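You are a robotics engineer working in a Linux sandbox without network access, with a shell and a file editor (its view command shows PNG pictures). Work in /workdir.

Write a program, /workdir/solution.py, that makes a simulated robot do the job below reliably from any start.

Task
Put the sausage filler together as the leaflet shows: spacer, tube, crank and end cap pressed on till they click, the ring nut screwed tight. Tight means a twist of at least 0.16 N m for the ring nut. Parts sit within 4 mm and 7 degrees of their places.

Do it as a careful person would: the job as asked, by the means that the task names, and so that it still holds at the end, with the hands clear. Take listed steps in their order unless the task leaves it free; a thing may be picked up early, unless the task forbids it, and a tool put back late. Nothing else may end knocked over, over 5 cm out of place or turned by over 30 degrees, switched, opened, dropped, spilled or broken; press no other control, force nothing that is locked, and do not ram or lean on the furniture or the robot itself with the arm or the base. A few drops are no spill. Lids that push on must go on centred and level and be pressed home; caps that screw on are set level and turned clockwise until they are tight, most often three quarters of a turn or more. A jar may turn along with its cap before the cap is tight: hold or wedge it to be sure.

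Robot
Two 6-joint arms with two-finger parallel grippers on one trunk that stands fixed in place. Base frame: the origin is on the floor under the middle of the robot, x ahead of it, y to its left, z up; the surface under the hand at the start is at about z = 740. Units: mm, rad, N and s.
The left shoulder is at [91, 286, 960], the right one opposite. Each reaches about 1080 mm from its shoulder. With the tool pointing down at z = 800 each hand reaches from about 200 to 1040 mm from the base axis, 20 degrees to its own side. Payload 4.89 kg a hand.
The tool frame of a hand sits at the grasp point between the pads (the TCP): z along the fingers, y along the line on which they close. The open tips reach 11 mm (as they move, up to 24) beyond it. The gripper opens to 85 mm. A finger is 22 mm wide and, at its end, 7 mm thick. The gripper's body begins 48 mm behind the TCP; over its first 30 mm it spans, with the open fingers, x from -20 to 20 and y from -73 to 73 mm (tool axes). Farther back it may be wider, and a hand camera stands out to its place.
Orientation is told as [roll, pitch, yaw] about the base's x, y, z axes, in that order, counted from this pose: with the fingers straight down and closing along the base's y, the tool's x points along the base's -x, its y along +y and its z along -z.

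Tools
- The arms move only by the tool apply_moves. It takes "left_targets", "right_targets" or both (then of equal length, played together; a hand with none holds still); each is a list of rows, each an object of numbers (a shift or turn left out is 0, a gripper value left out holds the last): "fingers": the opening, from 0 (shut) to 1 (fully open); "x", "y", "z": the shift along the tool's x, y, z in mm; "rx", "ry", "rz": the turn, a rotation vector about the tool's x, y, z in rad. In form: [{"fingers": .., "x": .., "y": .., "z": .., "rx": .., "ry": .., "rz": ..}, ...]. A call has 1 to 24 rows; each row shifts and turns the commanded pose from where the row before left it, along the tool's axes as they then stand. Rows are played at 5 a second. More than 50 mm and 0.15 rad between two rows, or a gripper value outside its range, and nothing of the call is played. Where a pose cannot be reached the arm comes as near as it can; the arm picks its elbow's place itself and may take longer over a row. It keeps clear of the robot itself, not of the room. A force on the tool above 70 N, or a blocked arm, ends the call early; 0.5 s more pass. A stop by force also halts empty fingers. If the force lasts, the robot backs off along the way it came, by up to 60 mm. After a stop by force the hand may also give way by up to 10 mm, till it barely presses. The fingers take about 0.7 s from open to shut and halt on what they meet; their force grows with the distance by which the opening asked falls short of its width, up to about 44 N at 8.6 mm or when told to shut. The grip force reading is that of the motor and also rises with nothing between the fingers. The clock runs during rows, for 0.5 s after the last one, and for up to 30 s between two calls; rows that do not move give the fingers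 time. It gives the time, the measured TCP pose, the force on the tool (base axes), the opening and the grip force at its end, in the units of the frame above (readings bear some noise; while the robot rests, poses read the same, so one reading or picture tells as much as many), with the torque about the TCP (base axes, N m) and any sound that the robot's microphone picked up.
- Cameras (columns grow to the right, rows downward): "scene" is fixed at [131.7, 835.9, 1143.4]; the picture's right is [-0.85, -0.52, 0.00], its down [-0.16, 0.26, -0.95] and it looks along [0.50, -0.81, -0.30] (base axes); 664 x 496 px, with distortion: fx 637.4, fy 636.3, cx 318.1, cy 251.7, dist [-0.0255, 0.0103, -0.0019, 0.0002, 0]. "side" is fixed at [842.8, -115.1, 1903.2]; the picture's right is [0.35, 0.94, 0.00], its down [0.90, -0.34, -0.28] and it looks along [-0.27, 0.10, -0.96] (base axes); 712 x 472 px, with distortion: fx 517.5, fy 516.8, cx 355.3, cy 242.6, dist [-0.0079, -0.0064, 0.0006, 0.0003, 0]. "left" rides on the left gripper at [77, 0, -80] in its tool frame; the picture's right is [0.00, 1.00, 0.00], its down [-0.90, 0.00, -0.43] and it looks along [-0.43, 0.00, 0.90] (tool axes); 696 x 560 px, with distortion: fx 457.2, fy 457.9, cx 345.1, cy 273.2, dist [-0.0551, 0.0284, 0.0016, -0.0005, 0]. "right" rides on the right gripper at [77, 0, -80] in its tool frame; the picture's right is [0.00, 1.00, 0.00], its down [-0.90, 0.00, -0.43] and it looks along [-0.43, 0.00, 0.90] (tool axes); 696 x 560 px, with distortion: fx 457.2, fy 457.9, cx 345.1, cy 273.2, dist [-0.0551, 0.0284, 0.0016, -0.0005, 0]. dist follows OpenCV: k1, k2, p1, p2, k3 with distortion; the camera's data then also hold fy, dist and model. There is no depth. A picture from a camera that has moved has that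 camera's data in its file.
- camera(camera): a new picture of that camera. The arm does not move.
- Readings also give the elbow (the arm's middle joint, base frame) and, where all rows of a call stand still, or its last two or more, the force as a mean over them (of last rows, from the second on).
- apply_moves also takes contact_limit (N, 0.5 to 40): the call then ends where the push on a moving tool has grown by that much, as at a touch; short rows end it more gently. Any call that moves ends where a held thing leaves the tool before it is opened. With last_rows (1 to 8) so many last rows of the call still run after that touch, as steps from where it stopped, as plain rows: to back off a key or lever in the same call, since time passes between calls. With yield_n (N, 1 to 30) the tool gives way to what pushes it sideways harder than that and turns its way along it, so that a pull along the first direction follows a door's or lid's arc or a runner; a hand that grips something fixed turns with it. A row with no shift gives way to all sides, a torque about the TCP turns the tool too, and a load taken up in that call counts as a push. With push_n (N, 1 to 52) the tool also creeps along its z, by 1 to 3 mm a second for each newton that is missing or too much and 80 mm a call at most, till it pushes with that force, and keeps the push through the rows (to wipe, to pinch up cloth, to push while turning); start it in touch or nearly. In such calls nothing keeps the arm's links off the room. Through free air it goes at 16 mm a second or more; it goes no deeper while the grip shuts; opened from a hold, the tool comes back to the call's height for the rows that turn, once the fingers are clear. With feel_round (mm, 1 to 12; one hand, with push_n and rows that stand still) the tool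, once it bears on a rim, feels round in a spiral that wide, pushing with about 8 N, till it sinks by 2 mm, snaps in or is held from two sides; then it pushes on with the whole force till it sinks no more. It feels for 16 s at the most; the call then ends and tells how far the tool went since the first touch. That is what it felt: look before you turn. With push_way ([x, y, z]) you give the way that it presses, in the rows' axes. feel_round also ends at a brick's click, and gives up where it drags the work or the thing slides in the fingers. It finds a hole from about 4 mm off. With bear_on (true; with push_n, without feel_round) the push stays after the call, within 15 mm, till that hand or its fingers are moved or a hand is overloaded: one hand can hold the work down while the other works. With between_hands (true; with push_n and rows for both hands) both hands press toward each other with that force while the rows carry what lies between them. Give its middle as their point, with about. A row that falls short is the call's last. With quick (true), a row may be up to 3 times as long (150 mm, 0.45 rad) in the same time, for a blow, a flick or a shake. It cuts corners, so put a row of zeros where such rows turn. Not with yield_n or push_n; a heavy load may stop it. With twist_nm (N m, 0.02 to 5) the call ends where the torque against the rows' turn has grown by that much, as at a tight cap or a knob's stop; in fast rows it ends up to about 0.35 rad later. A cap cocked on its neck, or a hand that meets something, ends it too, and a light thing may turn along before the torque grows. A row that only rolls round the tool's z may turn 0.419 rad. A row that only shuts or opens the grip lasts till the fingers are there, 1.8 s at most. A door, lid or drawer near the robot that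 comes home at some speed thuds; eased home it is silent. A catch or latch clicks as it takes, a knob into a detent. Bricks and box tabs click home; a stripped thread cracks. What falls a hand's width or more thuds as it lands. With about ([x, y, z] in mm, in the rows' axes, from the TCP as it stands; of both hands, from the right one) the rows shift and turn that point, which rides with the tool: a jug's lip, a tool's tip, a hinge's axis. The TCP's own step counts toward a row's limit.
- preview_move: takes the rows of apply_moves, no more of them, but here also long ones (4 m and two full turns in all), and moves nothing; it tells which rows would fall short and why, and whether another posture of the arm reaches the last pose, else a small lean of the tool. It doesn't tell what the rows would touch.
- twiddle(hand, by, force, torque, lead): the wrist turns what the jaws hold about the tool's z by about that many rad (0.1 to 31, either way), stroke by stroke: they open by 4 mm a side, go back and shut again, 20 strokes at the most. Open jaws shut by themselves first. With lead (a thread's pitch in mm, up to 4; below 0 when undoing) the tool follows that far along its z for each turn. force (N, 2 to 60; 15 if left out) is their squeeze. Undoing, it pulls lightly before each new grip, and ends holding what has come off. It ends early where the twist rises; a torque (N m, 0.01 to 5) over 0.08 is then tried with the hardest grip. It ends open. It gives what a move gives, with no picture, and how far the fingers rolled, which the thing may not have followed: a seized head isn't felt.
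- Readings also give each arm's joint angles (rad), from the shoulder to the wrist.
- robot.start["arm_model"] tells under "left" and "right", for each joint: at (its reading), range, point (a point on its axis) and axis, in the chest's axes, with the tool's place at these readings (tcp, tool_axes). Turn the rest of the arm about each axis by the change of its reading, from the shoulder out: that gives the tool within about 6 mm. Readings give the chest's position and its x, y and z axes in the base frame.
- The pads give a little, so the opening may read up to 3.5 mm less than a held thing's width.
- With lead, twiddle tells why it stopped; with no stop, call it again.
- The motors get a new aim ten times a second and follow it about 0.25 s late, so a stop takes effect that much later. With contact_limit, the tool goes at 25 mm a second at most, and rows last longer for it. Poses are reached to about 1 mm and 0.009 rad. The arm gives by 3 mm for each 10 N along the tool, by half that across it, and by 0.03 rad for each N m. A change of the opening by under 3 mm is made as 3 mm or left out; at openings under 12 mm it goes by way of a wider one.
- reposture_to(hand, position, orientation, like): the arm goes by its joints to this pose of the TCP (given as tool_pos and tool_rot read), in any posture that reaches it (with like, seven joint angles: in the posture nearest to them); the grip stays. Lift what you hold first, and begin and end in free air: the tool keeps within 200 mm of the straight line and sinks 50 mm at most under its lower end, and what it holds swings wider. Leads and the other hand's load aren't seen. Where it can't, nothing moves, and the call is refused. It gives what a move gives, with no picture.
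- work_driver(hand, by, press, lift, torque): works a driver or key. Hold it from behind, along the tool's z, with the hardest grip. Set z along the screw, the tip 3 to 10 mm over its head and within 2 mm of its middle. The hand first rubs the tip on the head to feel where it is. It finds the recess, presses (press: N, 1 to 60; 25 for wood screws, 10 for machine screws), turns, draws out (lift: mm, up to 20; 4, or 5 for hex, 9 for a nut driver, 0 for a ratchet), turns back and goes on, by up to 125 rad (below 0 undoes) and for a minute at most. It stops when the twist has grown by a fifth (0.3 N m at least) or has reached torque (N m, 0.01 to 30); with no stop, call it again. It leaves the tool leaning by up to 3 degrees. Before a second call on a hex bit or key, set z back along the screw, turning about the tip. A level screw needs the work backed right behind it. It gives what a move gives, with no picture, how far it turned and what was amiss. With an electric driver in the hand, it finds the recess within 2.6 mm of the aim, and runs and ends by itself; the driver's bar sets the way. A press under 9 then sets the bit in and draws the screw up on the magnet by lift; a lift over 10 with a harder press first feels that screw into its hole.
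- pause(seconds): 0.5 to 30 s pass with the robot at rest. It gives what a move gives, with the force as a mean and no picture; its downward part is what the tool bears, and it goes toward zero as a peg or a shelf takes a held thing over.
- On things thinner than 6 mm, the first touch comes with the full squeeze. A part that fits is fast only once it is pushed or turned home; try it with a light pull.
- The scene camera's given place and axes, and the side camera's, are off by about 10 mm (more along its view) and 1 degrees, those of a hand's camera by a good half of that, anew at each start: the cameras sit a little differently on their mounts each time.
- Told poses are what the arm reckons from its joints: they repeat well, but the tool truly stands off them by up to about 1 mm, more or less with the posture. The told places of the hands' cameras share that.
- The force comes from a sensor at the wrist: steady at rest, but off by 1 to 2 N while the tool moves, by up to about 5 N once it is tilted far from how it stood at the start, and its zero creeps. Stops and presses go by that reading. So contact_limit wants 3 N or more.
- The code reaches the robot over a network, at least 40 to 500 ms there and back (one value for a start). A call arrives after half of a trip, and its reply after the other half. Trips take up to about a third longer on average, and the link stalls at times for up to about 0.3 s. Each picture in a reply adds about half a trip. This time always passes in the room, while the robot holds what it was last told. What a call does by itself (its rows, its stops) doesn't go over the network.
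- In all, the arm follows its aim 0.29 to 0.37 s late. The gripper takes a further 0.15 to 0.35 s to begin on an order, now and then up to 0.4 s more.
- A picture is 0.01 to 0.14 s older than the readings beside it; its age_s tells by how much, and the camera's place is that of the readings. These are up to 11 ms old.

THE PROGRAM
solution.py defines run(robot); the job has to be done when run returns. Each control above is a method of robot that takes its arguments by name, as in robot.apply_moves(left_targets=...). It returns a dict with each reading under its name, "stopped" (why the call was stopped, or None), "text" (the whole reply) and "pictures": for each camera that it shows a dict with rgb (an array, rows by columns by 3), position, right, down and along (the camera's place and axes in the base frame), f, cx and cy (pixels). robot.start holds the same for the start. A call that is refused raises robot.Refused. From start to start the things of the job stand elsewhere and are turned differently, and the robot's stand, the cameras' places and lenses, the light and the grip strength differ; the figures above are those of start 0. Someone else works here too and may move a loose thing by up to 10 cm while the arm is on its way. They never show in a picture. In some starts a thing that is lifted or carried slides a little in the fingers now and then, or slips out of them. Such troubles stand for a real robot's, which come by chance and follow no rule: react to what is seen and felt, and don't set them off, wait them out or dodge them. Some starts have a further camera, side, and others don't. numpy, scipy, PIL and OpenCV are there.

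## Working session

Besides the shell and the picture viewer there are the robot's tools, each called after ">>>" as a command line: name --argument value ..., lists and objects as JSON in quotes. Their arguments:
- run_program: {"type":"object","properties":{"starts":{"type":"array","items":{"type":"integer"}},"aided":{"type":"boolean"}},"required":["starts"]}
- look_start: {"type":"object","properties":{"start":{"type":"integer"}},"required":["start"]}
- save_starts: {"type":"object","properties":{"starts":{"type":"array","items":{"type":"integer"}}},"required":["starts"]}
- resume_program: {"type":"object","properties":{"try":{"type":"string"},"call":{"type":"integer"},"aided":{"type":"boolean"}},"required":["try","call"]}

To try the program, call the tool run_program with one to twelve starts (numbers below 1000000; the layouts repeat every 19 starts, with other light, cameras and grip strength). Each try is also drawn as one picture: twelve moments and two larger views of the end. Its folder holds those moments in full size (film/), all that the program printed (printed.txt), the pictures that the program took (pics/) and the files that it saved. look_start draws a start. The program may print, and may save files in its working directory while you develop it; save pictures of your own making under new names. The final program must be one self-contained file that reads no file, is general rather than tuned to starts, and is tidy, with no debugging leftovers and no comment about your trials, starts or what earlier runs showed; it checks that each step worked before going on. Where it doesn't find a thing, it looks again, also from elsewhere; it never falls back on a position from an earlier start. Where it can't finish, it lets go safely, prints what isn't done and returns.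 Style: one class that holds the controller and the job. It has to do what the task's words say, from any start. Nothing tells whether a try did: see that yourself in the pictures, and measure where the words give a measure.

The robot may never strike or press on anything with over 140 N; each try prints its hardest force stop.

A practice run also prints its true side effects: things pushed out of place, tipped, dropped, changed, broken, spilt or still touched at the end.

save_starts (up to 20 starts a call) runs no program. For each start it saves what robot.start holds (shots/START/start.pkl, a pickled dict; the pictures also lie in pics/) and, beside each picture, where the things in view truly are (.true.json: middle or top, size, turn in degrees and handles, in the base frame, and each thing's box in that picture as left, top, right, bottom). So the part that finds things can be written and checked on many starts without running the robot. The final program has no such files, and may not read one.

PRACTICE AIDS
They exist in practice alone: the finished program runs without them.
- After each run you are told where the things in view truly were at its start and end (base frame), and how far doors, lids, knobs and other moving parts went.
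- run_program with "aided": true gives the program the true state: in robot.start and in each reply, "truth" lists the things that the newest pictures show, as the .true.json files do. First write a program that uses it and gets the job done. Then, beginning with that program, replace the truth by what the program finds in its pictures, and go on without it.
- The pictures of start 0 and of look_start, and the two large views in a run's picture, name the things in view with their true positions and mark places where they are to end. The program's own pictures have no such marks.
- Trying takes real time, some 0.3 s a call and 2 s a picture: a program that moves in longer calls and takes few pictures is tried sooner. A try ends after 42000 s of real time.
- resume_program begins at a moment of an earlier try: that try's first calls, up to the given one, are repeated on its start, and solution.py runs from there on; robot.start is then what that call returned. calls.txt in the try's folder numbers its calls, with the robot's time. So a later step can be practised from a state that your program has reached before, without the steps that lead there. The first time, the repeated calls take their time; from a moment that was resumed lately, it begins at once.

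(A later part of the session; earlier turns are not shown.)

```bash
cd /workdir && sed -n 680,897p src/d_job.py
```

```text
        face = (inv(self.places["barrel"]) @ self.tool("left"))[0, 3] - 11
        self.settle("left", self.astride(face + 1.5, -6))
        self.fingers("left", 0)
        self.feel("left", -6 * self.way("crank"), 1, 5)
        self.fingers("left", 16)
        self.move("left", [self.astride(face + 5.5, 16)], stride=10)
        return face

    def hold_auger(self, x, radius, lean=0):
        """Bears down on the auger or on what sits on it, so that friction holds it. Tells how far its axis sinks."""
        self.fingers("left", 0)
        self.settle("left", self.astride(x, radius + 11, lean))
        self.feel("left", -18 * EZ, 1.5)
        self.play({"left": STILL}, push_n=50, bear_on=True, push_way=(-self.tool("left")[2, :3]).tolist())
        return (self.astride(x, radius, lean) - self.tool("left"))[2, 3]

    def press_held(self, way):
        """Pushes with the right hand till it clicks, then takes both hands off the filler. The strokes grow harder,
        and each is short, because the held auger creeps under a lasting push."""
        start = shift(*(-4 * way)) @ self.tool("right")
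        step = np.r_[way @ start[:3, :3], 0, 0, 0]
        for limit, beyond in ((16, 0), (24, 0), (32, 0), (40, 0), (40, 4)):
            if not self.clicked:
                self.move("right", [start], then=3 * STILL)
                stroke = [2 * step] * (5 + limit // 4) + [beyond * step, -10 * step, -10 * step]
                self.play({"right": stroke}, contact_limit=limit, last_rows=3)
        self.back_off("right", -70 * way)
        self.relax("left")
        self.back_off("left", 60 * EZ)

    def press_crank(self):
        """The crank clicks onto the auger, which has play along its axis and has to be held at its rear stop."""
        def behind(x, z):
            at = self.places["barrel"] @ shift(z=z) @ at_rear(x)
            return grip(20, 0, 17, CORNER, at=at)[0].tool @ turn(EZ, 180)

        self.make_room(lambda: self.strain("right", [behind(x, -6.5) for x in (150, 110, 76)], 17, self.fitted).sum())
        self.park("right")
        low = -2.5 - self.hold_auger(self.draw_auger() + 5.5, 3)
        self.travel("right", behind(150, low))
        self.fingers("right", 17)
        self.settle("right", behind(100, low))
        self.feel("right", 34 * self.way("crank"), 1.5, 5)
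        self.press_held(self.way("crank"))

    def press_cap(self):
        """The push on the cap would drive the auger out of the crank's catch, unless the auger is held."""
        self.park("right")
        self.travel("left", self.astride(46.5, 50, 13))
        sunk = self.hold_auger(46.5, 12.7, 13)
        self.places["end cap"] = shift(z=-1.6 * sunk) @ self.seat("end cap") @ shift(z=sunk)
        self.touch("right", "end cap", 0)
        self.press_held(self.way("end cap"))

    def screw(self):
        """Turns the nut clockwise, stroke by stroke, till it stands a twist of half a newton metre."""
        hand, seat = "left", self.seat("ring nut")
        load, gap = self.loads[hand], self.gap("ring nut")
        top = heading(seat[2, :2]) - heading(-inv(load.pose)[:3, 2])

        def tool_at(roll, deeper=0.0):
            return seat @ turn(EZ, top + roll) @ shift(z=gap - deeper) @ inv(load.pose)

        def rolled():
            return (heading((inv(seat) @ self.tool(hand) @ load.pose)[:, 0]) - top + 180) % 360 - 180

        def resistance():
            lever = (self.tool(hand) - seat)[:3, 3] / 1000
            return (self.reply["left_torque"] + np.cross(lever, self.force(hand))) @ seat[:3, 2]

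        stiff, idle = False, 0.0
        for _ in range(16):
            first = rolled()
            for roll in first - np.arange(2, 28, 2) if stiff else ():
                self.move(hand, [tool_at(roll)], then=STILL)
                if resistance() - idle > 0.5:
                    self.move(hand, [tool_at(roll + 6)], then=STILL)
                    return
            for last in (20, -20, -60):
                rolls = np.arange(rolled() - 4, last - 2, -4)
                stroke = [tool_at(roll, 1 + PITCH * (first - roll) / 360) for roll in rolls]
                stiff = bool(stroke) and self.move(hand, stroke, twist_nm=0.5)
                if stiff:
                    break
            gap = max(gap - PITCH * (first - rolled()) / 360, 0)
            self.fingers(hand, load.grip.opening)
            self.move(hand, [tool_at(roll) for roll in np.linspace(rolled(), 52, 16)], then=STILL)
            idle = resistance()
            self.fingers(hand, 0)
        raise Trouble("the ring nut does not get tight")

    def regrip(self, name):
        """Takes hold of a part that is on the filler, from above."""
        part, T = PARTS[name], self.seat(name) @ shift(z=self.gap(name))
        hold = min(part.grips, key=lambda each: T[2] @ each.tool[:, 2])
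        self.travel(part.hand, T @ hold.tool @ shift(z=-50), hold.opening)
        if self.move(part.hand, [T @ hold.tool], stride=4.5, contact_limit=7):
            raise Trouble(f"the fingers did not get round the {name}")
        self.fingers(part.hand, 0)
        self.loads[part.hand] = Data(name=name, grip=hold, pose=inv(hold.tool))
        del self.places[name]

    # ------------------------------------------------------------ the steps

    def set_stand(self):
        """Turns the stand to face the robot, and brings it where both arms can work at it."""
        ys = [self.places[name][1, 3] for name in TRAYS]
        goal = shift(max(self.bench()[0] - 120, 660), np.clip(0, ys[1] + 250, ys[0] - 250), TABLE) @ turn(EZ, -90)
        grips = PARTS["stand"].grips
        path = along_path(self.places["stand"], [goal], 100, 0.3)
        costs = {hand: sum(self.grip_strains(hand, "stand", T, grips) for T in (self.places["stand"], goal))
                 + [np.exp(-posture(hand, path @ each.tool, True)[0].min()) for each in grips] for hand in SIDES}
        hand = min(SIDES, key=lambda side: costs[side].min())
        if costs[hand].min() == np.inf:
            raise Trouble("there is no way to take the stand")
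        self.park(OTHER[hand])
        self.take(hand, "stand", grips[np.argmin(costs[hand])])
        self.set_down(hand, goal)
        for side in (hand, OTHER[hand]):
            self.calibrate(side)
        if angle(self.places["stand"][:3, 0], goal[:3, 0]) > 8 or length(self.places["stand"][:, 3] - goal[:, 3]) > 20:
            raise Trouble("the stand is not as it should be")
        self.fitted.append("stand")

    def confirm(self, name):
        """Looks whether a part is on the filler where it was left. If it isn't, it has to be searched for."""
        part, T = PARTS[name], self.places[name]
        middle, screens = moved(T, part.middle), self.things(name, *ROOM)
        like = min((T @ each.tool for each in part.grips), key=lambda tool: tool[2, 2] + 0.2 * tool[0, 0])
        for aside in (False, True):
            views = self.peek(part.hand, like, name, middle, aside)
            if views and fit(part, T, views, shift(*middle), (3, 3, 2, 2, 2, 2), screens).share > SEEN - 0.1:
                return
        if views:
            self.fitted.remove(name)
            self.astray.add(name)
            del self.places[name]
        raise Trouble(f"the {name} is not to be seen on the filler")

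    def bring(self, name):
        """Takes a part, and slides it on as far as it goes easily."""
        hand = PARTS[name].hand
        self.park(OTHER[hand])
        if hand not in self.loads:
            self.fetch(name)
        self.catches = 0
        self.offer(name)
        self.slide(name)

    def put_on(self, name):
        part, self.clicked = PARTS[name], False
        if name in self.fitted:
            for hand in SIDES:
                self.park(hand)
            if name not in ("auger", "ring nut"):
                self.confirm(name)
            if name == "ring nut":
                self.regrip(name)
        else:
            self.bring(name)
        if part.hand in self.loads:
            try:
                if name == "tube":
                    self.squeeze(name)
                if name == "ring nut":
                    self.screw()
            finally:
                if part.hand in self.loads:
                    self.fitted = [*dict.fromkeys([*self.fitted, name])]
                    self.release(part.hand)
        loose = part.clicks and self.catches < 1
        if loose and name == "crank":
            self.press_crank()
        elif loose and name == "end cap":
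            self.press_cap()
        elif loose or part.stop:
            self.shove(name)
            if loose:
                self.squeeze(name)
            self.back_off(part.hand, -25 * self.way(name))
        if part.clicks and self.catches < 1:
            raise Trouble(f"the {name} has not clicked")
        if part.stop and self.gap(name) > 3:
            raise Trouble(f"the {name} is not quite in")
        self.places[name] = self.seat(name)
        if part.hand == "right" and not part.clicks:
            self.confirm(name)

    def persist(self, step, *arguments):
        """Tries a step up to six times, and searches anew for what has gone astray. Tells whether it worked."""
        for attempt in range(6):
            try:
                for hand in SIDES if attempt else ():
                    self.withdraw(hand)
                self.put_back(lambda load: load.offers == 0 or load.offers > 1 and load.name not in CRADLED)
                for name in [name for name in PARTS if name in self.astray]:
                    self.find(name)
                step(*arguments)
                return True
            except (Trouble, self.robot.Refused) as trouble:
                print(f"Trouble: {trouble}.")
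        return False

    def run(self):
        names = list(PARTS)
        done = self.persist(self.take_stock) and self.persist(self.set_stand)
        while done and len(names) > 1:
            names.pop(0)
            done = self.persist(self.put_on, names[0])
        self.astray.clear()
        self.persist(self.put_back)
        for hand in SIDES:
            self.persist(self.park, hand)
        print("The filler is put together." if done else f"Not done: {', '.join(names)}.")


def run(robot):
    FillerJob(robot).run()
```

```bash
cd /workdir && cat src/c_models.py
```

```text
# ---------------------------------------------------------------- the robot's body

SIDES = {"left": 1, "right": -1}
DOWN = frame(-EZ, EY)
CAMERA = frame((-0.43, 0, 0.903), (-1, 0, 0), (77, 0, -80))
GIVE = np.array([0.15, 0.15, 0.3])    # mm per N along the tool's axes


def tip_reach(opening):
    """How far the fingertips stand out beyond the tool's origin."""
    return np.interp(opening, (0, 25, 45, 60, 72, 85), (24.1, 23.9, 21.7, 19.1, 15.8, 10.7))


def hand_shape(opening):
    half, tip = opening / 2, tip_reach(opening)
    solids = [block((-21, 21), (-39, 39), (-85, -47)), lathe([(0, -270), (41, -270), (41, -84), (0, -84)])]
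    for s in (-1, 1):
        solids += [block((-12, 12), (s * (half - 1), s * (half + 8)), (tip - 39, tip + 1)),
                   block((-15, 15), (s * (half + 2), s * (half + 18)), (tip - 50, tip - 8)),
                   block((-20, 20), (s * (0.5 * half + 7), s * (0.45 * half + 55)), (tip - 100, tip - 43))]
    return shape(solids)


def hand_balls(opening):
    """Balls (x, y, z, radius) that fill the hand, in the tool's frame."""
    half, tip = opening / 2, tip_reach(opening)
    balls = [(0, -18, -68, 22), (0, 18, -68, 22), (0, 0, -105, 45), (0, 0, -150, 44), (0, 0, -195, 44),
             (-40, 0, -103, 25), (55, 0, -105, 18), (83, 0, -92, 27)]
    for s in (-1, 1):
        balls += [(x, s * (half + 3.2), tip - z, 3.1) for x in (-8, -2.7, 2.7, 8) for z in (3, 8, 14, 21, 29)]
        balls += [(x, s * (half + 10), tip - z, 7) for x in (-6, 6) for z in (17, 30, 44)]
        balls += [(x, s * (0.47 * half + y), tip - z, 11) for x in (-9, 9) for y in (20, 43) for z in (54, 76)]
    return np.array(balls)


def posture(hand, poses, path=False):
    """For tool poses: how far the arm is from its limits (above zero is inside), and balls that fill its wrist.

    On a path the wrist has to roll from each pose to the next, and a limit that is passed at its start may stay so.
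    """
    side = SIDES[hand]
    x, y, z, place = np.moveaxis(np.asarray(poses)[:, :3], 2, 0)
    wrist = place - 242 * z
    out = wrist - (60, 420 * side, 960)
    pan = np.arctan2(out[:, 1], out[:, 0]) + side * np.arcsin(np.minimum(134 / length(out[:, :2]), 1))
    across = np.c_[-np.sin(pan), np.cos(pan), 0 * pan]
    link = np.cross(z, across)
    bend, link = length(link), unit(link)
    stretch = length(out - 100 * link + 134 * side * across)
    roll = np.arctan2(np.sum(y * link, 1), -np.sum(x * link, 1))
    margins = np.c_[(805 - stretch) / 60, (stretch - 190) / 40, (wrist[:, 0] - 355) / 20, (bend - 0.3) / 0.1,
                    (2.94 - np.abs(np.unwrap(roll) if path else roll)) / 0.25]
    margins -= path * np.minimum(margins[0], 0) * (margins < 0)
    centres = [wrist + 15 * link, *(wrist - 100 * link + side * k * across for k in (-10, 65, 140))]
    return margins, np.stack([np.c_[centre, np.full(len(centre), 68)] for centre in centres], 1)


# ---------------------------------------------------------------- the parts

TRAY_FLOOR = 4
AXIAL = frame(EX, EY)


def grip(lean, z, width, pad, spare=14, turns=range(0, 360, 15), at=SAME):
    """A way to take a part across the z of `at`, turned about it by any of the turns.

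    The hand leans from that axis toward its x, the camera trailing. The axis' point z lies on a point of the pads:
    pad tells how far that is from their middle and from their tips.
    """
    lean = np.radians(lean)
    tool = frame((-np.sin(lean), 0, -np.cos(lean)), EY, (0, 0, z)) @ shift(-pad[0], 0, pad[1] - tip_reach(width))
    return [Data(tool=at @ turn(EZ, a) @ tool, unturned=at @ tool, point=moved(at, (0, 0, z)), way=-at[:3, 2],
                 width=width, opening=width + spare) for a in turns]


def across(z, width, depth, leans=(90, 60), **options):
    """Grips round the point z of a part's axis, with the hand leaning toward either end."""
    return [g for flip in (0, 180) for lean in leans
            for g in grip(lean, 0, width, (0, depth), at=shift(z=z) @ turn(EX, flip), **options)]


def squat(height, width):
    """Grips on a short round part, whichever way up it is."""
    inset = max(0, 26 - width) + 1
    return [*across(height / 2, width, 5, (90,)),
            *(g for at in (SAME, shift(z=height) @ turn(EX, 180))
              for g in (*grip(0, 2, width, (0, 0), at=at), *grip(30, 2, width, CORNER, at=at),
                        *grip(60, 1.5 + inset, width, (inset - 11, 0), at=at)))]


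def part(solids, hull=(), hand=None, seat=SAME, entry=0, stop=0, snug=7.5, clicks=False, grips=(), handles=(),
         shoves=(), rests=(SAME,), laid_out=1, period=0, tint=None):
    """A part of the filler, in a frame in which it goes on along -z.

    seat is its pose in the barrel's frame, entry how far from there it first meets the others, and stop how near the
    fingers can bring it; within snug of that, it is past every rim. It is put on with one of its grips and pushed
    further with one of its shoves; its handles only serve to lay it down anew. The rests are its ways to lie, the
    handiest first; it is laid out on one of the first laid_out of them. period is the turn about z after which it is
    the same again (0 for a round part). A tint weighs the logs of red, green and blue, and tells what their sum should
    be at least.
    """
    thing = shape(solids, hull)
    rests = [grounded(thing, T) for T in rests]
    handles = [*handles, *grips]
    for handle in handles:
        handle.level = handle.tool if period else handle.unturned
        balls = hand_balls(handle.opening)
        handle.rank = min([len(rests)] + [i for i, T in enumerate(rests) if T[2] @ handle.level[:, 2] < -0.3
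                                          and np.all(moved(T @ handle.level, balls[:, :3])[:, 2] > balls[:, 3] - 1)])
    return Data(**vars(thing), hand=hand, seat=seat, entry=entry, stop=stop, snug=snug, clicks=clicks, grips=grips,
                handles=handles, shoves=shoves, rests=rests, laid_out=rests[:laid_out], period=period, tint=tint)


def grounded(thing, T):
    """The pose T, shifted so that the thing stands over the origin."""
    return shift(*-moved(T, thing.middle)[:2], -moved(T, thing.cloud)[:, 2].min()) @ T


def tumbles(thing, step):
    """A part's rests, and all the ways in which it may lean on something, some degrees apart."""
    return [*thing.rests, *(grounded(thing, turn(EY, -tilt) @ turn(EZ, roll)) for tilt in np.arange(0, 181, step)
                            for roll in np.arange(0, thing.period or 1, step / max(np.sin(np.radians(tilt)), 0.01)))]


def tray(hand, cradles):
    rims = [*(block((162.5 * s, 164.6 * s), (-115, 115), (4, 12)) for s in (-1, 1)),
            *(block((-145, 145), (132.3 * s, 134.6 * s), (4, 12)) for s in (-1, 1))]
    return part(rims, [block((-163, 163), (-133, 133), (0, TRAY_FLOOR)), *cradles], hand, period=40)


def at_front(x):
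    return frame(-EX, EY, (x, 0, 0))


def at_rear(x):
    return frame(EX, -EY, (x, 0, 0))


CORNER = (-11, 0)
ON_STAND = shift(4, 0, 128.5)    # the barrel's frame, seen from the stand
LABEL = [(x, -44, 14) for x in range(-45, 45)]
NECK = shift(x=4)
PITCH = 2.5
HANDLE = shift(x=73)
LYING = turn(EY, -90)
ANY_WAY_UP = [SAME, LYING, turn(EY, 180)]
PARTS = {
    "stand": part(
        [block((-79.8, 79.8), (-64.8, 64.8), (6.9, 13.7)), block((-20, 20), (-20, 20), (13.7, 70)),
         *(block((12.7 * s, 20 * s), (-20, 20), (70, 100)) for s in (-1, 1)),
         *(block((-12.7, 12.7), (12.7 * s, 20 * s), (70, 100)) for s in (-1, 1)),
         *(ring(3.5, frame(EY, EZ, (0, 20.03 * s, 84))) for s in (-1, 1))],
        hull=[block((-76, 76), (-61, 61), (0, 7))], seat=inv(ON_STAND), period=180, tint=(1, -1, 0, 0.6),
        grips=[g for lean in (0, 20) for g in grip(lean, 78, 40, (0, 18), 30, range(0, 360, 90))]),
    "barrel": part(
        [lathe([(17.6, -44), (22.5, -44), (23, -42), (23, 32.4), (23, 44), (6.5, 44), (6.5, 32.4), (17.6, 32.4)],
               AXIAL, soft=(2,)),
         lathe([(16, 10), (20, 10), (20, 69.5), (17, 69.5), (16, 68.5)], NECK),
         block((-22, 14), (-16, 16), (-28.5, -22)), block((-16, 8), (-12, 12), (-54, -28.5))],
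        hull=[block((-14, 6), (-10, 10), (-56.5, -54))], hand="right", entry=28, period=360,
        rests=[turn(EX, -92.5), turn(EY, 90), turn(EX, 92.5), LYING],
        grips=[g for lean in (0, 15, 30, 47, 60) for g in grip(lean, 50, 40, (0, 15), 24, range(0, 360, 30), NECK)],
        handles=[g for lean in (90, 55) for g in grip(lean, 38, 45, (0, 8), 16, range(0, 360, 30), at_front(0))],
        shoves=grip(44, 0, 22, CORNER, at=at_rear(44))),
    "lock pin": part(
        [lathe([(0, 0), (1.2, 0), (3, 4), (3, 46), (10, 46), (10, 64), (8, 66), (0, 66)], soft=(2,))],
        hand="left", seat=frame(-EY, -EX, (-4, 26, -44.5)), entry=46, rests=[LYING, turn(EY, 180)],
        grips=grip(60, 50.6, 20, (11, 6), 12), handles=[*across(56, 20, 4, (90,)), *across(30, 6, 2, (55,))],
        stop=20, shoves=grip(60, 69, 0, (-8, 3), 0)),
    "auger": part(
        [lathe([(0, 0), (3, 0), (3, 9), (4.4, 9), (4.4, 23), (6, 23), (6, 47), (16.5, 47), (16.5, 50), (9, 50),
                (9, 115.3), (4, 115.3), (4, 128), (0, 128)])],
        hull=[lathe([(0, 50.5), (17, 50.5), (17, 114), (0, 114)])],
        hand="left", seat=at_front(79), entry=123, rests=[LYING],
        grips=grip(90, 87, 34, (0, 8), 16, range(0, 360, 10)),
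        handles=[*across(64, 34, 6, (90, 60)), *across(100, 34, 6, (90, 60))], stop=51,
        shoves=grip(90, 128, 0, (-11, 7), 0)),
    "spacer": part(
        [lathe([(14.5, 0), (17.2, 0), (17.2, 6), (22.5, 6), (22.5, 16), (15.3, 16), (14.5, 15.2)]),
         lathe([(5.4, 0), (7.7, 0), (7.7, 6.4), (5.4, 6.4)])],
        hand="left", seat=at_front(-38.3), entry=11, snug=6.6, clicks=True, rests=ANY_WAY_UP,
        grips=grip(44, 6.3, 45, CORNER), handles=squat(16, 45), shoves=grip(44, 16, 30, CORNER), tint=(-1, 0, 1, 0)),
    "tube": part(
        [lathe([(11, 0), (14, 0), (14, 8.4), (22.5, 8.4), (22.5, 10.7), (13.7, 10.7), (9.5, 76), (7.3, 76)])],
        hand="left", seat=at_front(-46.3), entry=9, clicks=True, rests=[SAME, turn(EY, -101)],
        grips=[*grip(90, 27, 25.5, (0, 8), 14, range(0, 360, 10)), *grip(44, 14, 26.5, CORNER)],
        handles=[*across(27, 25.5, 8, (90,)), *across(45, 23.5, 6, (90, 60, 40))], laid_out=2,
        shoves=grip(44, 10.7, 32, CORNER)),
    "ring nut": part(
        [lathe([(16.6, 26), (27.7, 26), (27.7, 30), (16.6, 30)]), ring(23.4, shift(z=-0.1)), ring(28.8, shift(z=-0.1))],
        hull=[lathe([(23.5, 0), (30, 0), (30, 28), (23.5, 28)])],
        hand="left", seat=at_front(-32.5), entry=90, snug=11, rests=ANY_WAY_UP,
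        grips=grip(45, 4, 58.5, CORNER, 17), handles=squat(30, 58.5)),
    "thrust collar": part(
        [lathe([(6.9, 0.8), (7.7, 0), (13, 0), (13, 11), (7.7, 11), (6.9, 10.2)])],
        hand="right", seat=at_rear(44), entry=35, rests=ANY_WAY_UP, grips=grip(44, 1.3, 26, CORNER),
        handles=squat(11, 26), tint=(-1, 1, 0, 0)),
    "crank": part(
        [lathe([(5.1, 0), (12, 0), (12, 13.5), (5.1, 13.5)]), block((10, 84), (-6, 6), (1, 9)),
         lathe([(0, 9), (6.7, 9), (10.4, 41), (9.1, 57), (7, 60), (0, 60)], HANDLE, soft=(2, 3, 4))],
        hand="right", seat=at_rear(55.5) @ turn(EZ, 180), entry=24, period=360, clicks=True, laid_out=3,
        rests=[SAME, turn(EY, 3.5) @ turn(EX, 86), turn(EY, 3.5) @ turn(EX, -86)],
        grips=grip(44, 1.8, 24, CORNER, 14, (150, 165, 180, 195, 210)),
        handles=[*(g for lean in (35, 45, 55, 65, 90, -90) for side in (90, 270)
                   for g in grip(lean, 40, 21, (5, 5), 14, range(side - 20, side + 21, 10), HANDLE)),
                 *(g for roll, width in ((0, 12), (90, 8), (180, 12), (270, 8)) for lean in (0, 25)
                   for g in grip(lean, 0, width, (0, 2), 14, (0, 180), shift(40, 0, 5) @ turn(EX, roll)))]),
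    "end cap": part(
        [lathe([(0, 9), (3.8, 9), (3.8, 0), (11, 0), (11, 16), (9, 18), (0, 18)])],
        hand="right", seat=at_rear(70), entry=9, snug=5.8, clicks=True, rests=ANY_WAY_UP,
        grips=grip(44, 3, 22, CORNER), handles=squat(18, 22), shoves=grip(44, 18, 0, CORNER),
        tint=(-0.33, -0.33, -0.33, -4.3)),
    "hopper": part(
        [lathe([(20.5, 0), (23.5, 0), (23.5, 18), (52.2, 30), (52.2, 48), (49.6, 48), (49.6, 32), (25.6, 21),
                (17, 21), (16, 20), (16, 18), (20.5, 18)])],
        hand="right", seat=NECK @ shift(z=51.5), entry=18, rests=[SAME, turn(EY, -46), LYING, turn(EY, 180)],
        grips=[g for a in range(0, 360, 15) for side in (-1, 1) for lean in (0, 20)
               for g in grip(lean, 41, 3.5, (0, 6), 20, (0,), turn(EZ, a) @ shift(y=50.5 * side))],
        handles=grip(60, -17, 47, CORNER, at=turn(EX, 180))),
    "pusher": part(
        [lathe([(0, 0), (14, 0), (15, 2), (15, 44), (21, 44), (21, 49), (11, 49), (11, 77), (14, 82), (14, 89),
                (11, 91), (0, 91)], soft=(1, 2, 7, 8, 9, 10))],
        hand="right", seat=NECK @ shift(z=29.5), entry=43, rests=[SAME, turn(EY, -82)],
        grips=[*(g for lean in (0, 20) for g in grip(lean, 85, 28, (0, 12), 20, range(0, 360, 30))),
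               *grip(55, 85, 28, (0, 6), 16)],
        handles=[*across(25, 30, 6), *across(85, 28, 6, (90,))]),
}
CRADLED = {
    "lock pin": ("green tray", shift(-60, -60, 23) @ LYING),
    "auger": ("green tray", shift(104.5, -73, 27) @ turn(EZ, -90) @ LYING),
    "barrel": ("orange tray", shift(90, 56, 61.5) @ turn(EZ, -89)),
}
TRAYS = {
    "green tray": tray("left", [block((-22, 0), (-half, half), (z - 4, z + 4), CRADLED[name][1]) for name, half, z in (
        ("lock pin", 14.4, 56.4), ("lock pin", 7.4, 10.3), ("auger", 21.7, 56.8), ("auger", 21.7, 104.7))]),
    "orange tray": tray("right", [block((-29, 21), (-25, 25), (-60, -31), CRADLED["barrel"][1])]),
}
THINGS = {
    **PARTS, **TRAYS,
    "table": shape([block((0, 1600), (-1000, 1000), (-60, 0))]),
    "leaflet": shape([block((0, 200), (-600, 600), (0, 330), turn(EY, 30))]),    # all the room that it may take
    "unseen": shape([block((300, 1200), (-800, 800), (0, 135))]),               # where parts not yet found may be
}
ROOM = ("table", "leaflet", "unseen")
```

```bash
cd /workdir && cat src/b_pictures.py
```

```text
# ---------------------------------------------------------------- pictures

def make_view(picture, mount, screens):
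    """A picture with its camera's pose; screens are the (shape, pose) pairs that stood in its way."""
    axes = np.array([picture[key] for key in ("right", "down", "along")]).T
    told = pose(picture["position"], Rotation.from_matrix(axes).as_matrix())
    rgb = np.asarray(picture["rgb"], np.float32)
    image = cv2.GaussianBlur(rgb * float(150 / max(np.percentile(rgb, 90), 1)), (0, 0), 0.7)
    return Data(told=told, eye=told @ mount, image=image, screens=screens, maps=None, levels=None,
                f=np.array([picture["f"], picture["fy"]]), dist=np.array(picture["dist"], float),
                centre=np.array([picture["cx"], picture["cy"]]), size=np.array(rgb.shape[1::-1]))


def to_pixels(view, points):
    """Pixels of points that are given in the camera's frame."""
    z = np.maximum(points[..., 2], 1.0)
    x, y = np.clip(points[..., 0] / z, -1.5, 1.5), np.clip(points[..., 1] / z, -1.5, 1.5)
    k1, k2, p1, p2, _ = view.dist
    r2 = x * x + y * y
    gain = 1 + r2 * (k1 + k2 * r2)
    return np.stack([x * gain + 2 * p1 * x * y + p2 * (r2 + 2 * x * x),
                     y * gain + 2 * p2 * x * y + p1 * (r2 + 2 * y * y)], -1) * view.f + view.centre


def project(view, points):
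    return to_pixels(view, moved(inv(view.eye), points))


def sample(image, pixels):
    pixels = pixels.astype(np.float32)
    return cv2.remap(image, pixels[..., 0], pixels[..., 1], cv2.INTER_LINEAR, borderMode=cv2.BORDER_REPLICATE)


def in_sight(view, points, screens):
    """Which of the points (base frame) lie in the picture and behind no screen."""
    pixels, eye = project(view, points), view.eye[:3, 3]
    seen = np.all((pixels > 4) & (pixels < view.size - 5), 1)
    rays = unit(points - eye)
    for thing, T in [*view.screens, *screens]:
        near = seen & (length(np.cross(rays, moved(T, thing.middle) - eye)) < thing.radius)
        for solid in thing.bulk if near.any() else ():
            seen[near] &= ~hidden_by(solid, moved(inv(T), points[near]), moved(inv(T), eye))
    return seen


def outline(thing, eye, step):
    return [np.vstack(run) for run in zip(*(solid_edges(solid, eye, step) for solid in thing.solids))]


def edges(thing, T, view, screens=(), step=2.0):
    """Edge points and tangents (in the thing's frame) that the view shows of a thing at pose T."""
    points, tangents = outline(thing, moved(inv(T), view.eye[:3, 3]), step)
    seen = in_sight(view, moved(T, points), [(thing, T), *screens])
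    return points[seen], tangents[seen]


def pixel_normals(view, T, points, tangents):
    """Pixels of a thing's edge points, the edges' normals there, and how little each is foreshortened."""
    pixels = project(view, moved(T, points))
    along = project(view, moved(T, points + 0.1 * tangents)) - pixels
    full = 0.1 * view.f[0] / length(moved(T, points) - view.eye[:3, 3])
    return pixels, unit(along)[:, ::-1] * (1, -1), np.minimum(length(along) / full, 1)


def clearness(slope, brightness):
    """From 0 for grain or shading to 1 for a plain edge."""
    level = (slope / (2.5 + 0.025 * brightness)) ** 3
    return level / (1 + level)


def find_edges(view, pixels, normals, reach):
    """For each point the offset (px) along its normal to the likeliest edge, and that edge's clearness."""
    offsets = np.arange(-np.ceil(reach) - 1, np.ceil(reach) + 1.1, 0.5)
    line = pixels[:, None] + offsets[:, None] * normals[:, None]
    side = (normals[:, ::-1] * (1, -1))[:, None]
    profile = sum(sample(view.image, line + k * side) for k in (-1.5, 0, 1.5)) / 3
    slope = length(profile[:, 2:] - profile[:, :-2])
    before, here, after = slope[:, :-2], slope[:, 1:-1], slope[:, 2:]
    clear = clearness(here, profile[:, 2:-2].mean(2)) * ((here >= before) & (here > after))
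    where = offsets[2:-2] + 0.25 * (before - after) / np.minimum(before - 2 * here + after, -1e-6)
    best = np.argmax(clear * here ** 0.3 * np.exp(-0.5 * (offsets[2:-2] / (0.7 * reach)) ** 2), 1)
    rows = np.arange(len(best))
    return np.clip(where[rows, best], -reach - 1, reach + 1), clear[rows, best]


def edge_field(image):
    """For each pixel: how clear an edge runs through it, and the direction (rad) of that edge's normal."""
    gx, gy = (cv2.Sobel(image, cv2.CV_32F, *order, scale=1 / 8) for order in ((1, 0), (0, 1)))
    xx, xy, yy = (cv2.GaussianBlur(np.sum(a * b, 2), (0, 0), 0.8) for a, b in ((gx, gx), (gx, gy), (gy, gy)))
    slope = np.sqrt(np.hypot(xx - yy, 2 * xy))
    clear = clearness(slope, image.mean(2)) * np.minimum(slope / (cv2.blur(slope, (7, 7)) + 0.1), 1.5) / 1.5
    return clear, np.arctan2(2 * xy, xx - yy) / 2


def edge_maps(image):
    """For each of eight directions of the normal: how clear an edge runs through or near each pixel."""
    clear, way = edge_field(image)
    return np.array([cv2.GaussianBlur(cv2.dilate(clear * np.maximum(np.cos(2 * way - k * np.pi / 4), 0) ** 2,
                                                 np.ones((3, 3))), (0, 0), 1) for k in range(8)], np.float16)


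def direction_bins(normals):
    return np.round(np.arctan2(normals[:, 1], normals[:, 0]) * 8 / np.pi).astype(int) % 8


def peaks(scores, count, apart):
    """The (row, column) places of the highest local maxima."""
    scores = np.asarray(scores, np.float32)
    places = np.argwhere(scores >= cv2.dilate(scores, np.ones((2 * apart + 1,) * 2)))
    return places[np.argsort(-scores[tuple(places.T)])[:count]]


def fit(thing, guess, views, pivot, spread, screens=()):
    """The pose near a guess at which a thing's edges suit the views best, and the share of them that is seen there.

    spread tells how far the guess may be off: three shifts along and three turns about the axes of the pivot. The
    thing may also look a little bigger or smaller than its model, so that its size counts for little as a distance.
    """
    sigma = np.r_[spread[:3], np.radians(spread[3:]), min(0.008, 0.25 / thing.radius)]

    def posed(x):
        return pivot @ twist(x[:6] * sigma[:6]) @ inv(pivot) @ guess

    def swollen(x):
        gain = x[6] * sigma[6]
        return posed(x) @ pose(-gain * thing.middle, (1 + gain) * np.eye(3))

    def slopes(view, x, points):
        pixels = project(view, moved(swollen(x), points))
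        return np.stack([project(view, moved(swollen(x + d), points)) - pixels for d in 1e-3 * np.eye(7)], -1) * 1e3

    def first_tries(view):
        points, tangents = edges(thing, guess, view, screens, max(2.0, thing.radius / 25))
        if len(points) < 10:
            return []
        if view.maps is None:
            view.maps = edge_maps(view.image)
        pixels, normals, _ = pixel_normals(view, guess, points, tangents)
        gain = slopes(view, np.zeros(7), points).mean(0)
        du, dv = (np.linspace(-reach, reach, min(int(reach) + 1, 45) | 1) for reach in 3 * length(gain))
        u, v = (np.clip(pixels[:, i, None] + d + 0.5, 0, view.size[i] - 1).astype(int) for i, d in enumerate((du, dv)))
        scores = view.maps[direction_bins(normals)[:, None, None], v[:, :, None], u[:, None, :]].mean(0, float)
        return [np.linalg.pinv(gain) @ (du[j], dv[i]) for i, j in peaks(scores, 2, 2)]

    def refined(x):
        for i, reach in enumerate((8, 6, 4, 3, 2.5, 2, 1.5, 1.5)):
            if i in (0, 4):
                outlines = [(view, *edges(thing, posed(x), view, screens)) for view in views]
            normal, pull, shares = np.eye(7), -x, []
            for view, points, tangents in (each for each in outlines if len(each[1]) > 10):
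                pixels, normals, weights = pixel_normals(view, swollen(x), points, tangents)
                offsets, clear = find_edges(view, pixels, normals, reach)
                J = np.einsum("nk,nkj->nj", normals, slopes(view, x, points))
                trust = weights * clear / (1 + (offsets / (0.6 * reach)) ** 2) * 25 / (100 + weights.sum())
                normal, pull = normal + J.T @ (J * trust[:, None]), pull + J.T @ (trust * offsets)
                shares.append(np.sum(weights * clear * np.exp(-0.5 * (offsets / 1.2) ** 2)) / (weights.sum() + 5))
            x = x + np.linalg.solve(normal, pull)
        return x, shares or [0.0]

    x, shares = max((refined(x) for x in [np.zeros(7), *first_tries(views[-1])]),
                    key=lambda result: np.mean(result[1]) - 0.004 * result[0] @ result[0])
    return Data(pose=posed(x), swollen=swollen(x), share=np.mean(shares), least=min(shares))


def find_mount(thing, guess, views, mount):
    """Where a camera is, seen from where it is told to be, from its views of a thing that stands on the table.

    Gives that mount, the thing's pose, and how many of the views bear them out.
    """
    level = shift(*guess[:2, 3], TABLE) @ turn(EZ, heading(guess[:, 0]))
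    x = np.zeros(12)

    def misses(x):
        fix, T = mount @ twist(x[:6]), level @ twist(x[6:])
        rows = [weight * (to_pixels(view, moved(inv(view.told @ fix) @ T, points)) - pixels).ravel()
                for view, points, pixels, weight in seen]
        return np.concatenate([*rows, x / (6, 6, 6, 0.015, 0.015, 0.015, 30, 30, 0.7, 0.002, 0.002, 0.2)])

    for spread in (8, 8, 4, 4, 2):
        T, seen = level @ twist(x[6:]), []
        for view in views:
            view.eye = view.told @ mount @ twist(x[:6])
            found = fit(thing, T, [view], T @ shift(*thing.middle), spread * np.array([1, 1, 1, 0.2, 0.2, 0.3]))
            if found.share > 0.5:
                points = edges(thing, found.pose, view)[0]
                weight = 5 * found.share ** 3 / np.sqrt(len(points))
                seen.append((view, points, project(view, moved(found.swollen, points)), weight))
        x = least_squares(misses, x, x_scale="jac").x
    return mount @ twist(x[:6]), level @ twist(x[6:]), len(seen)


def lettering(thing, T, line, views):
    """How much the brightness flickers along a line of points on a thing."""
    flicker = []
    for view in views:
        seen = in_sight(view, moved(T, line), [(thing, T)])
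        green = np.log(sample(view.image, project(view, moved(T, line))[None])[0, :, 1] + 20)
        flicker += list(np.abs(np.diff(green))[seen[1:] & seen[:-1]])
    return np.sum(flicker) / (len(flicker) + 1)


# ---------------------------------------------------------------- searching the table

CELL = 2.5
LAYER = 4
MARGIN = 90    # cells round a chart that only serve the outlines of things near its border


def level_edges(view):
    """A picture of the view's edges, taken as level: vectors at twice their normals' headings; then colour, weight."""
    clear, way = edge_field(view.image)
    x, y = np.meshgrid(*((np.arange(n) - c) / f for n, c, f in zip(view.size, view.centre, view.f)))
    across = np.tensordot(view.eye[:3, :3], [np.cos(way), np.sin(way), -np.cos(way) * x - np.sin(way) * y], 1)
    twice = 2 * np.radians(heading(across))
    image = np.dstack([clear * np.cos(twice), clear * np.sin(twice), np.log(view.image + 8), np.ones_like(way)])
    return cv2.GaussianBlur(image.astype(np.float32), (0, 0), 1.8).astype(np.float16)


def uncovered(view, things):
    """1 for the pixels that show none of the things, else 0."""
    free = np.pad(np.ones(view.size[::-1] - 2, np.float32), 1)
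    for thing, T in things:
        for solid in thing.solids:
            points = moved(inv(view.eye) @ T, solid_edges(changed(solid, soft=()), 1e4 * EZ, 6.0)[0])
            if np.any(points[:, 2] > 20):
                corners = cv2.convexHull(to_pixels(view, points[points[:, 2] > 20]).astype(np.int32))
                cv2.fillConvexPoly(free, corners, 0)
    return cv2.erode(free, np.ones((11, 11)))


def make_chart(views, low, high, known):
    """What the views agree on over a rectangle of the table, known things left out: layer(k) holds it k layers up."""
    for view in views:
        view.levels = level_edges(view) if view.levels is None else view.levels
    images = [view.levels * uncovered(view, [*view.screens, *known])[..., None] for view in views]
    x, y = (np.arange(a - MARGIN * CELL, b + MARGIN * CELL, CELL) for a, b in zip(low, high))
    few = np.stack(np.meshgrid(x[2::5], y[2::5], TABLE, indexing="ij"), -1)[:, :, 0]

    @functools.cache
    def layer(k):
        total = sum(sample(image, cv2.resize(project(view, few + k * LAYER * EZ), None, fx=5, fy=5))
                    for view, image in zip(views, images))
        return np.moveaxis(total[..., :5] / np.maximum(total[..., 5:], (1.5, 1.5, 0.01, 0.01, 0.01)), 2, 0).astype("f4")

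    return Data(layer=layer, low=np.array(low), size=np.array(few.shape[:2]) * 5 - 2 * MARGIN)


def search(chart, thing, rest):
    """The three poses on the chart at which a thing is likeliest to lie on this rest, each with its score."""
    @functools.cache
    def tinted(k):
        return np.clip(np.tensordot(thing.tint[:3], chart.layer(k)[2:], 1) - thing.tint[3], -0.3, 0.3) - 0.3

    eye = moved(inv(rest), (1, 2, 2000))
    points, tangents = outline(thing, eye, max(4.0, thing.radius / 14))
    hidden = np.any([hidden_by(solid, points, eye) for solid in thing.bulk], 0)
    points, tangents = moved(rest, points), tangents @ rest[:3, :3].T
    shown = ~hidden & (np.abs(tangents[:, 2]) < 0.75)
    level = 1 - tangents[shown, 2] ** 2
    total = np.sum(1 - tangents[~hidden, 2] ** 2) + 3
    span = 360 if abs(rest[2, 2]) < 0.99 else thing.period
    best, yaws = np.full(chart.size, -np.inf), np.zeros(chart.size)
    for yaw in np.arange(-span / 2, span / 2 + 0.1, 360 / thing.radius):
        cells = np.round(moved(turn(EZ, yaw), points[shown]) / (CELL, CELL, LAYER)).astype(int) + (MARGIN, MARGIN, 0)
        twice = 2 * np.radians(yaw + heading(tangents[shown].T))
        scores = np.zeros(chart.size, np.float32)
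        for (a, b, k), (cos, sin) in zip(cells.tolist(), (level * [np.cos(twice), np.sin(twice)]).T.tolist()):
            window = np.s_[a:a + chart.size[0], b:b + chart.size[1]]
            scores -= cos * chart.layer(k)[0][window] + sin * chart.layer(k)[1][window]
            if thing.tint:
                scores += 0.5 * tinted(k)[window]
        scores /= total
        best, yaws = np.maximum(best, scores), np.where(scores > best, yaw, yaws)
    return [(shift(*(chart.low + CELL * cell), TABLE) @ turn(EZ, yaws[tuple(cell)]) @ rest, best[tuple(cell)])
            for cell in peaks(best, 3, 3)]
```

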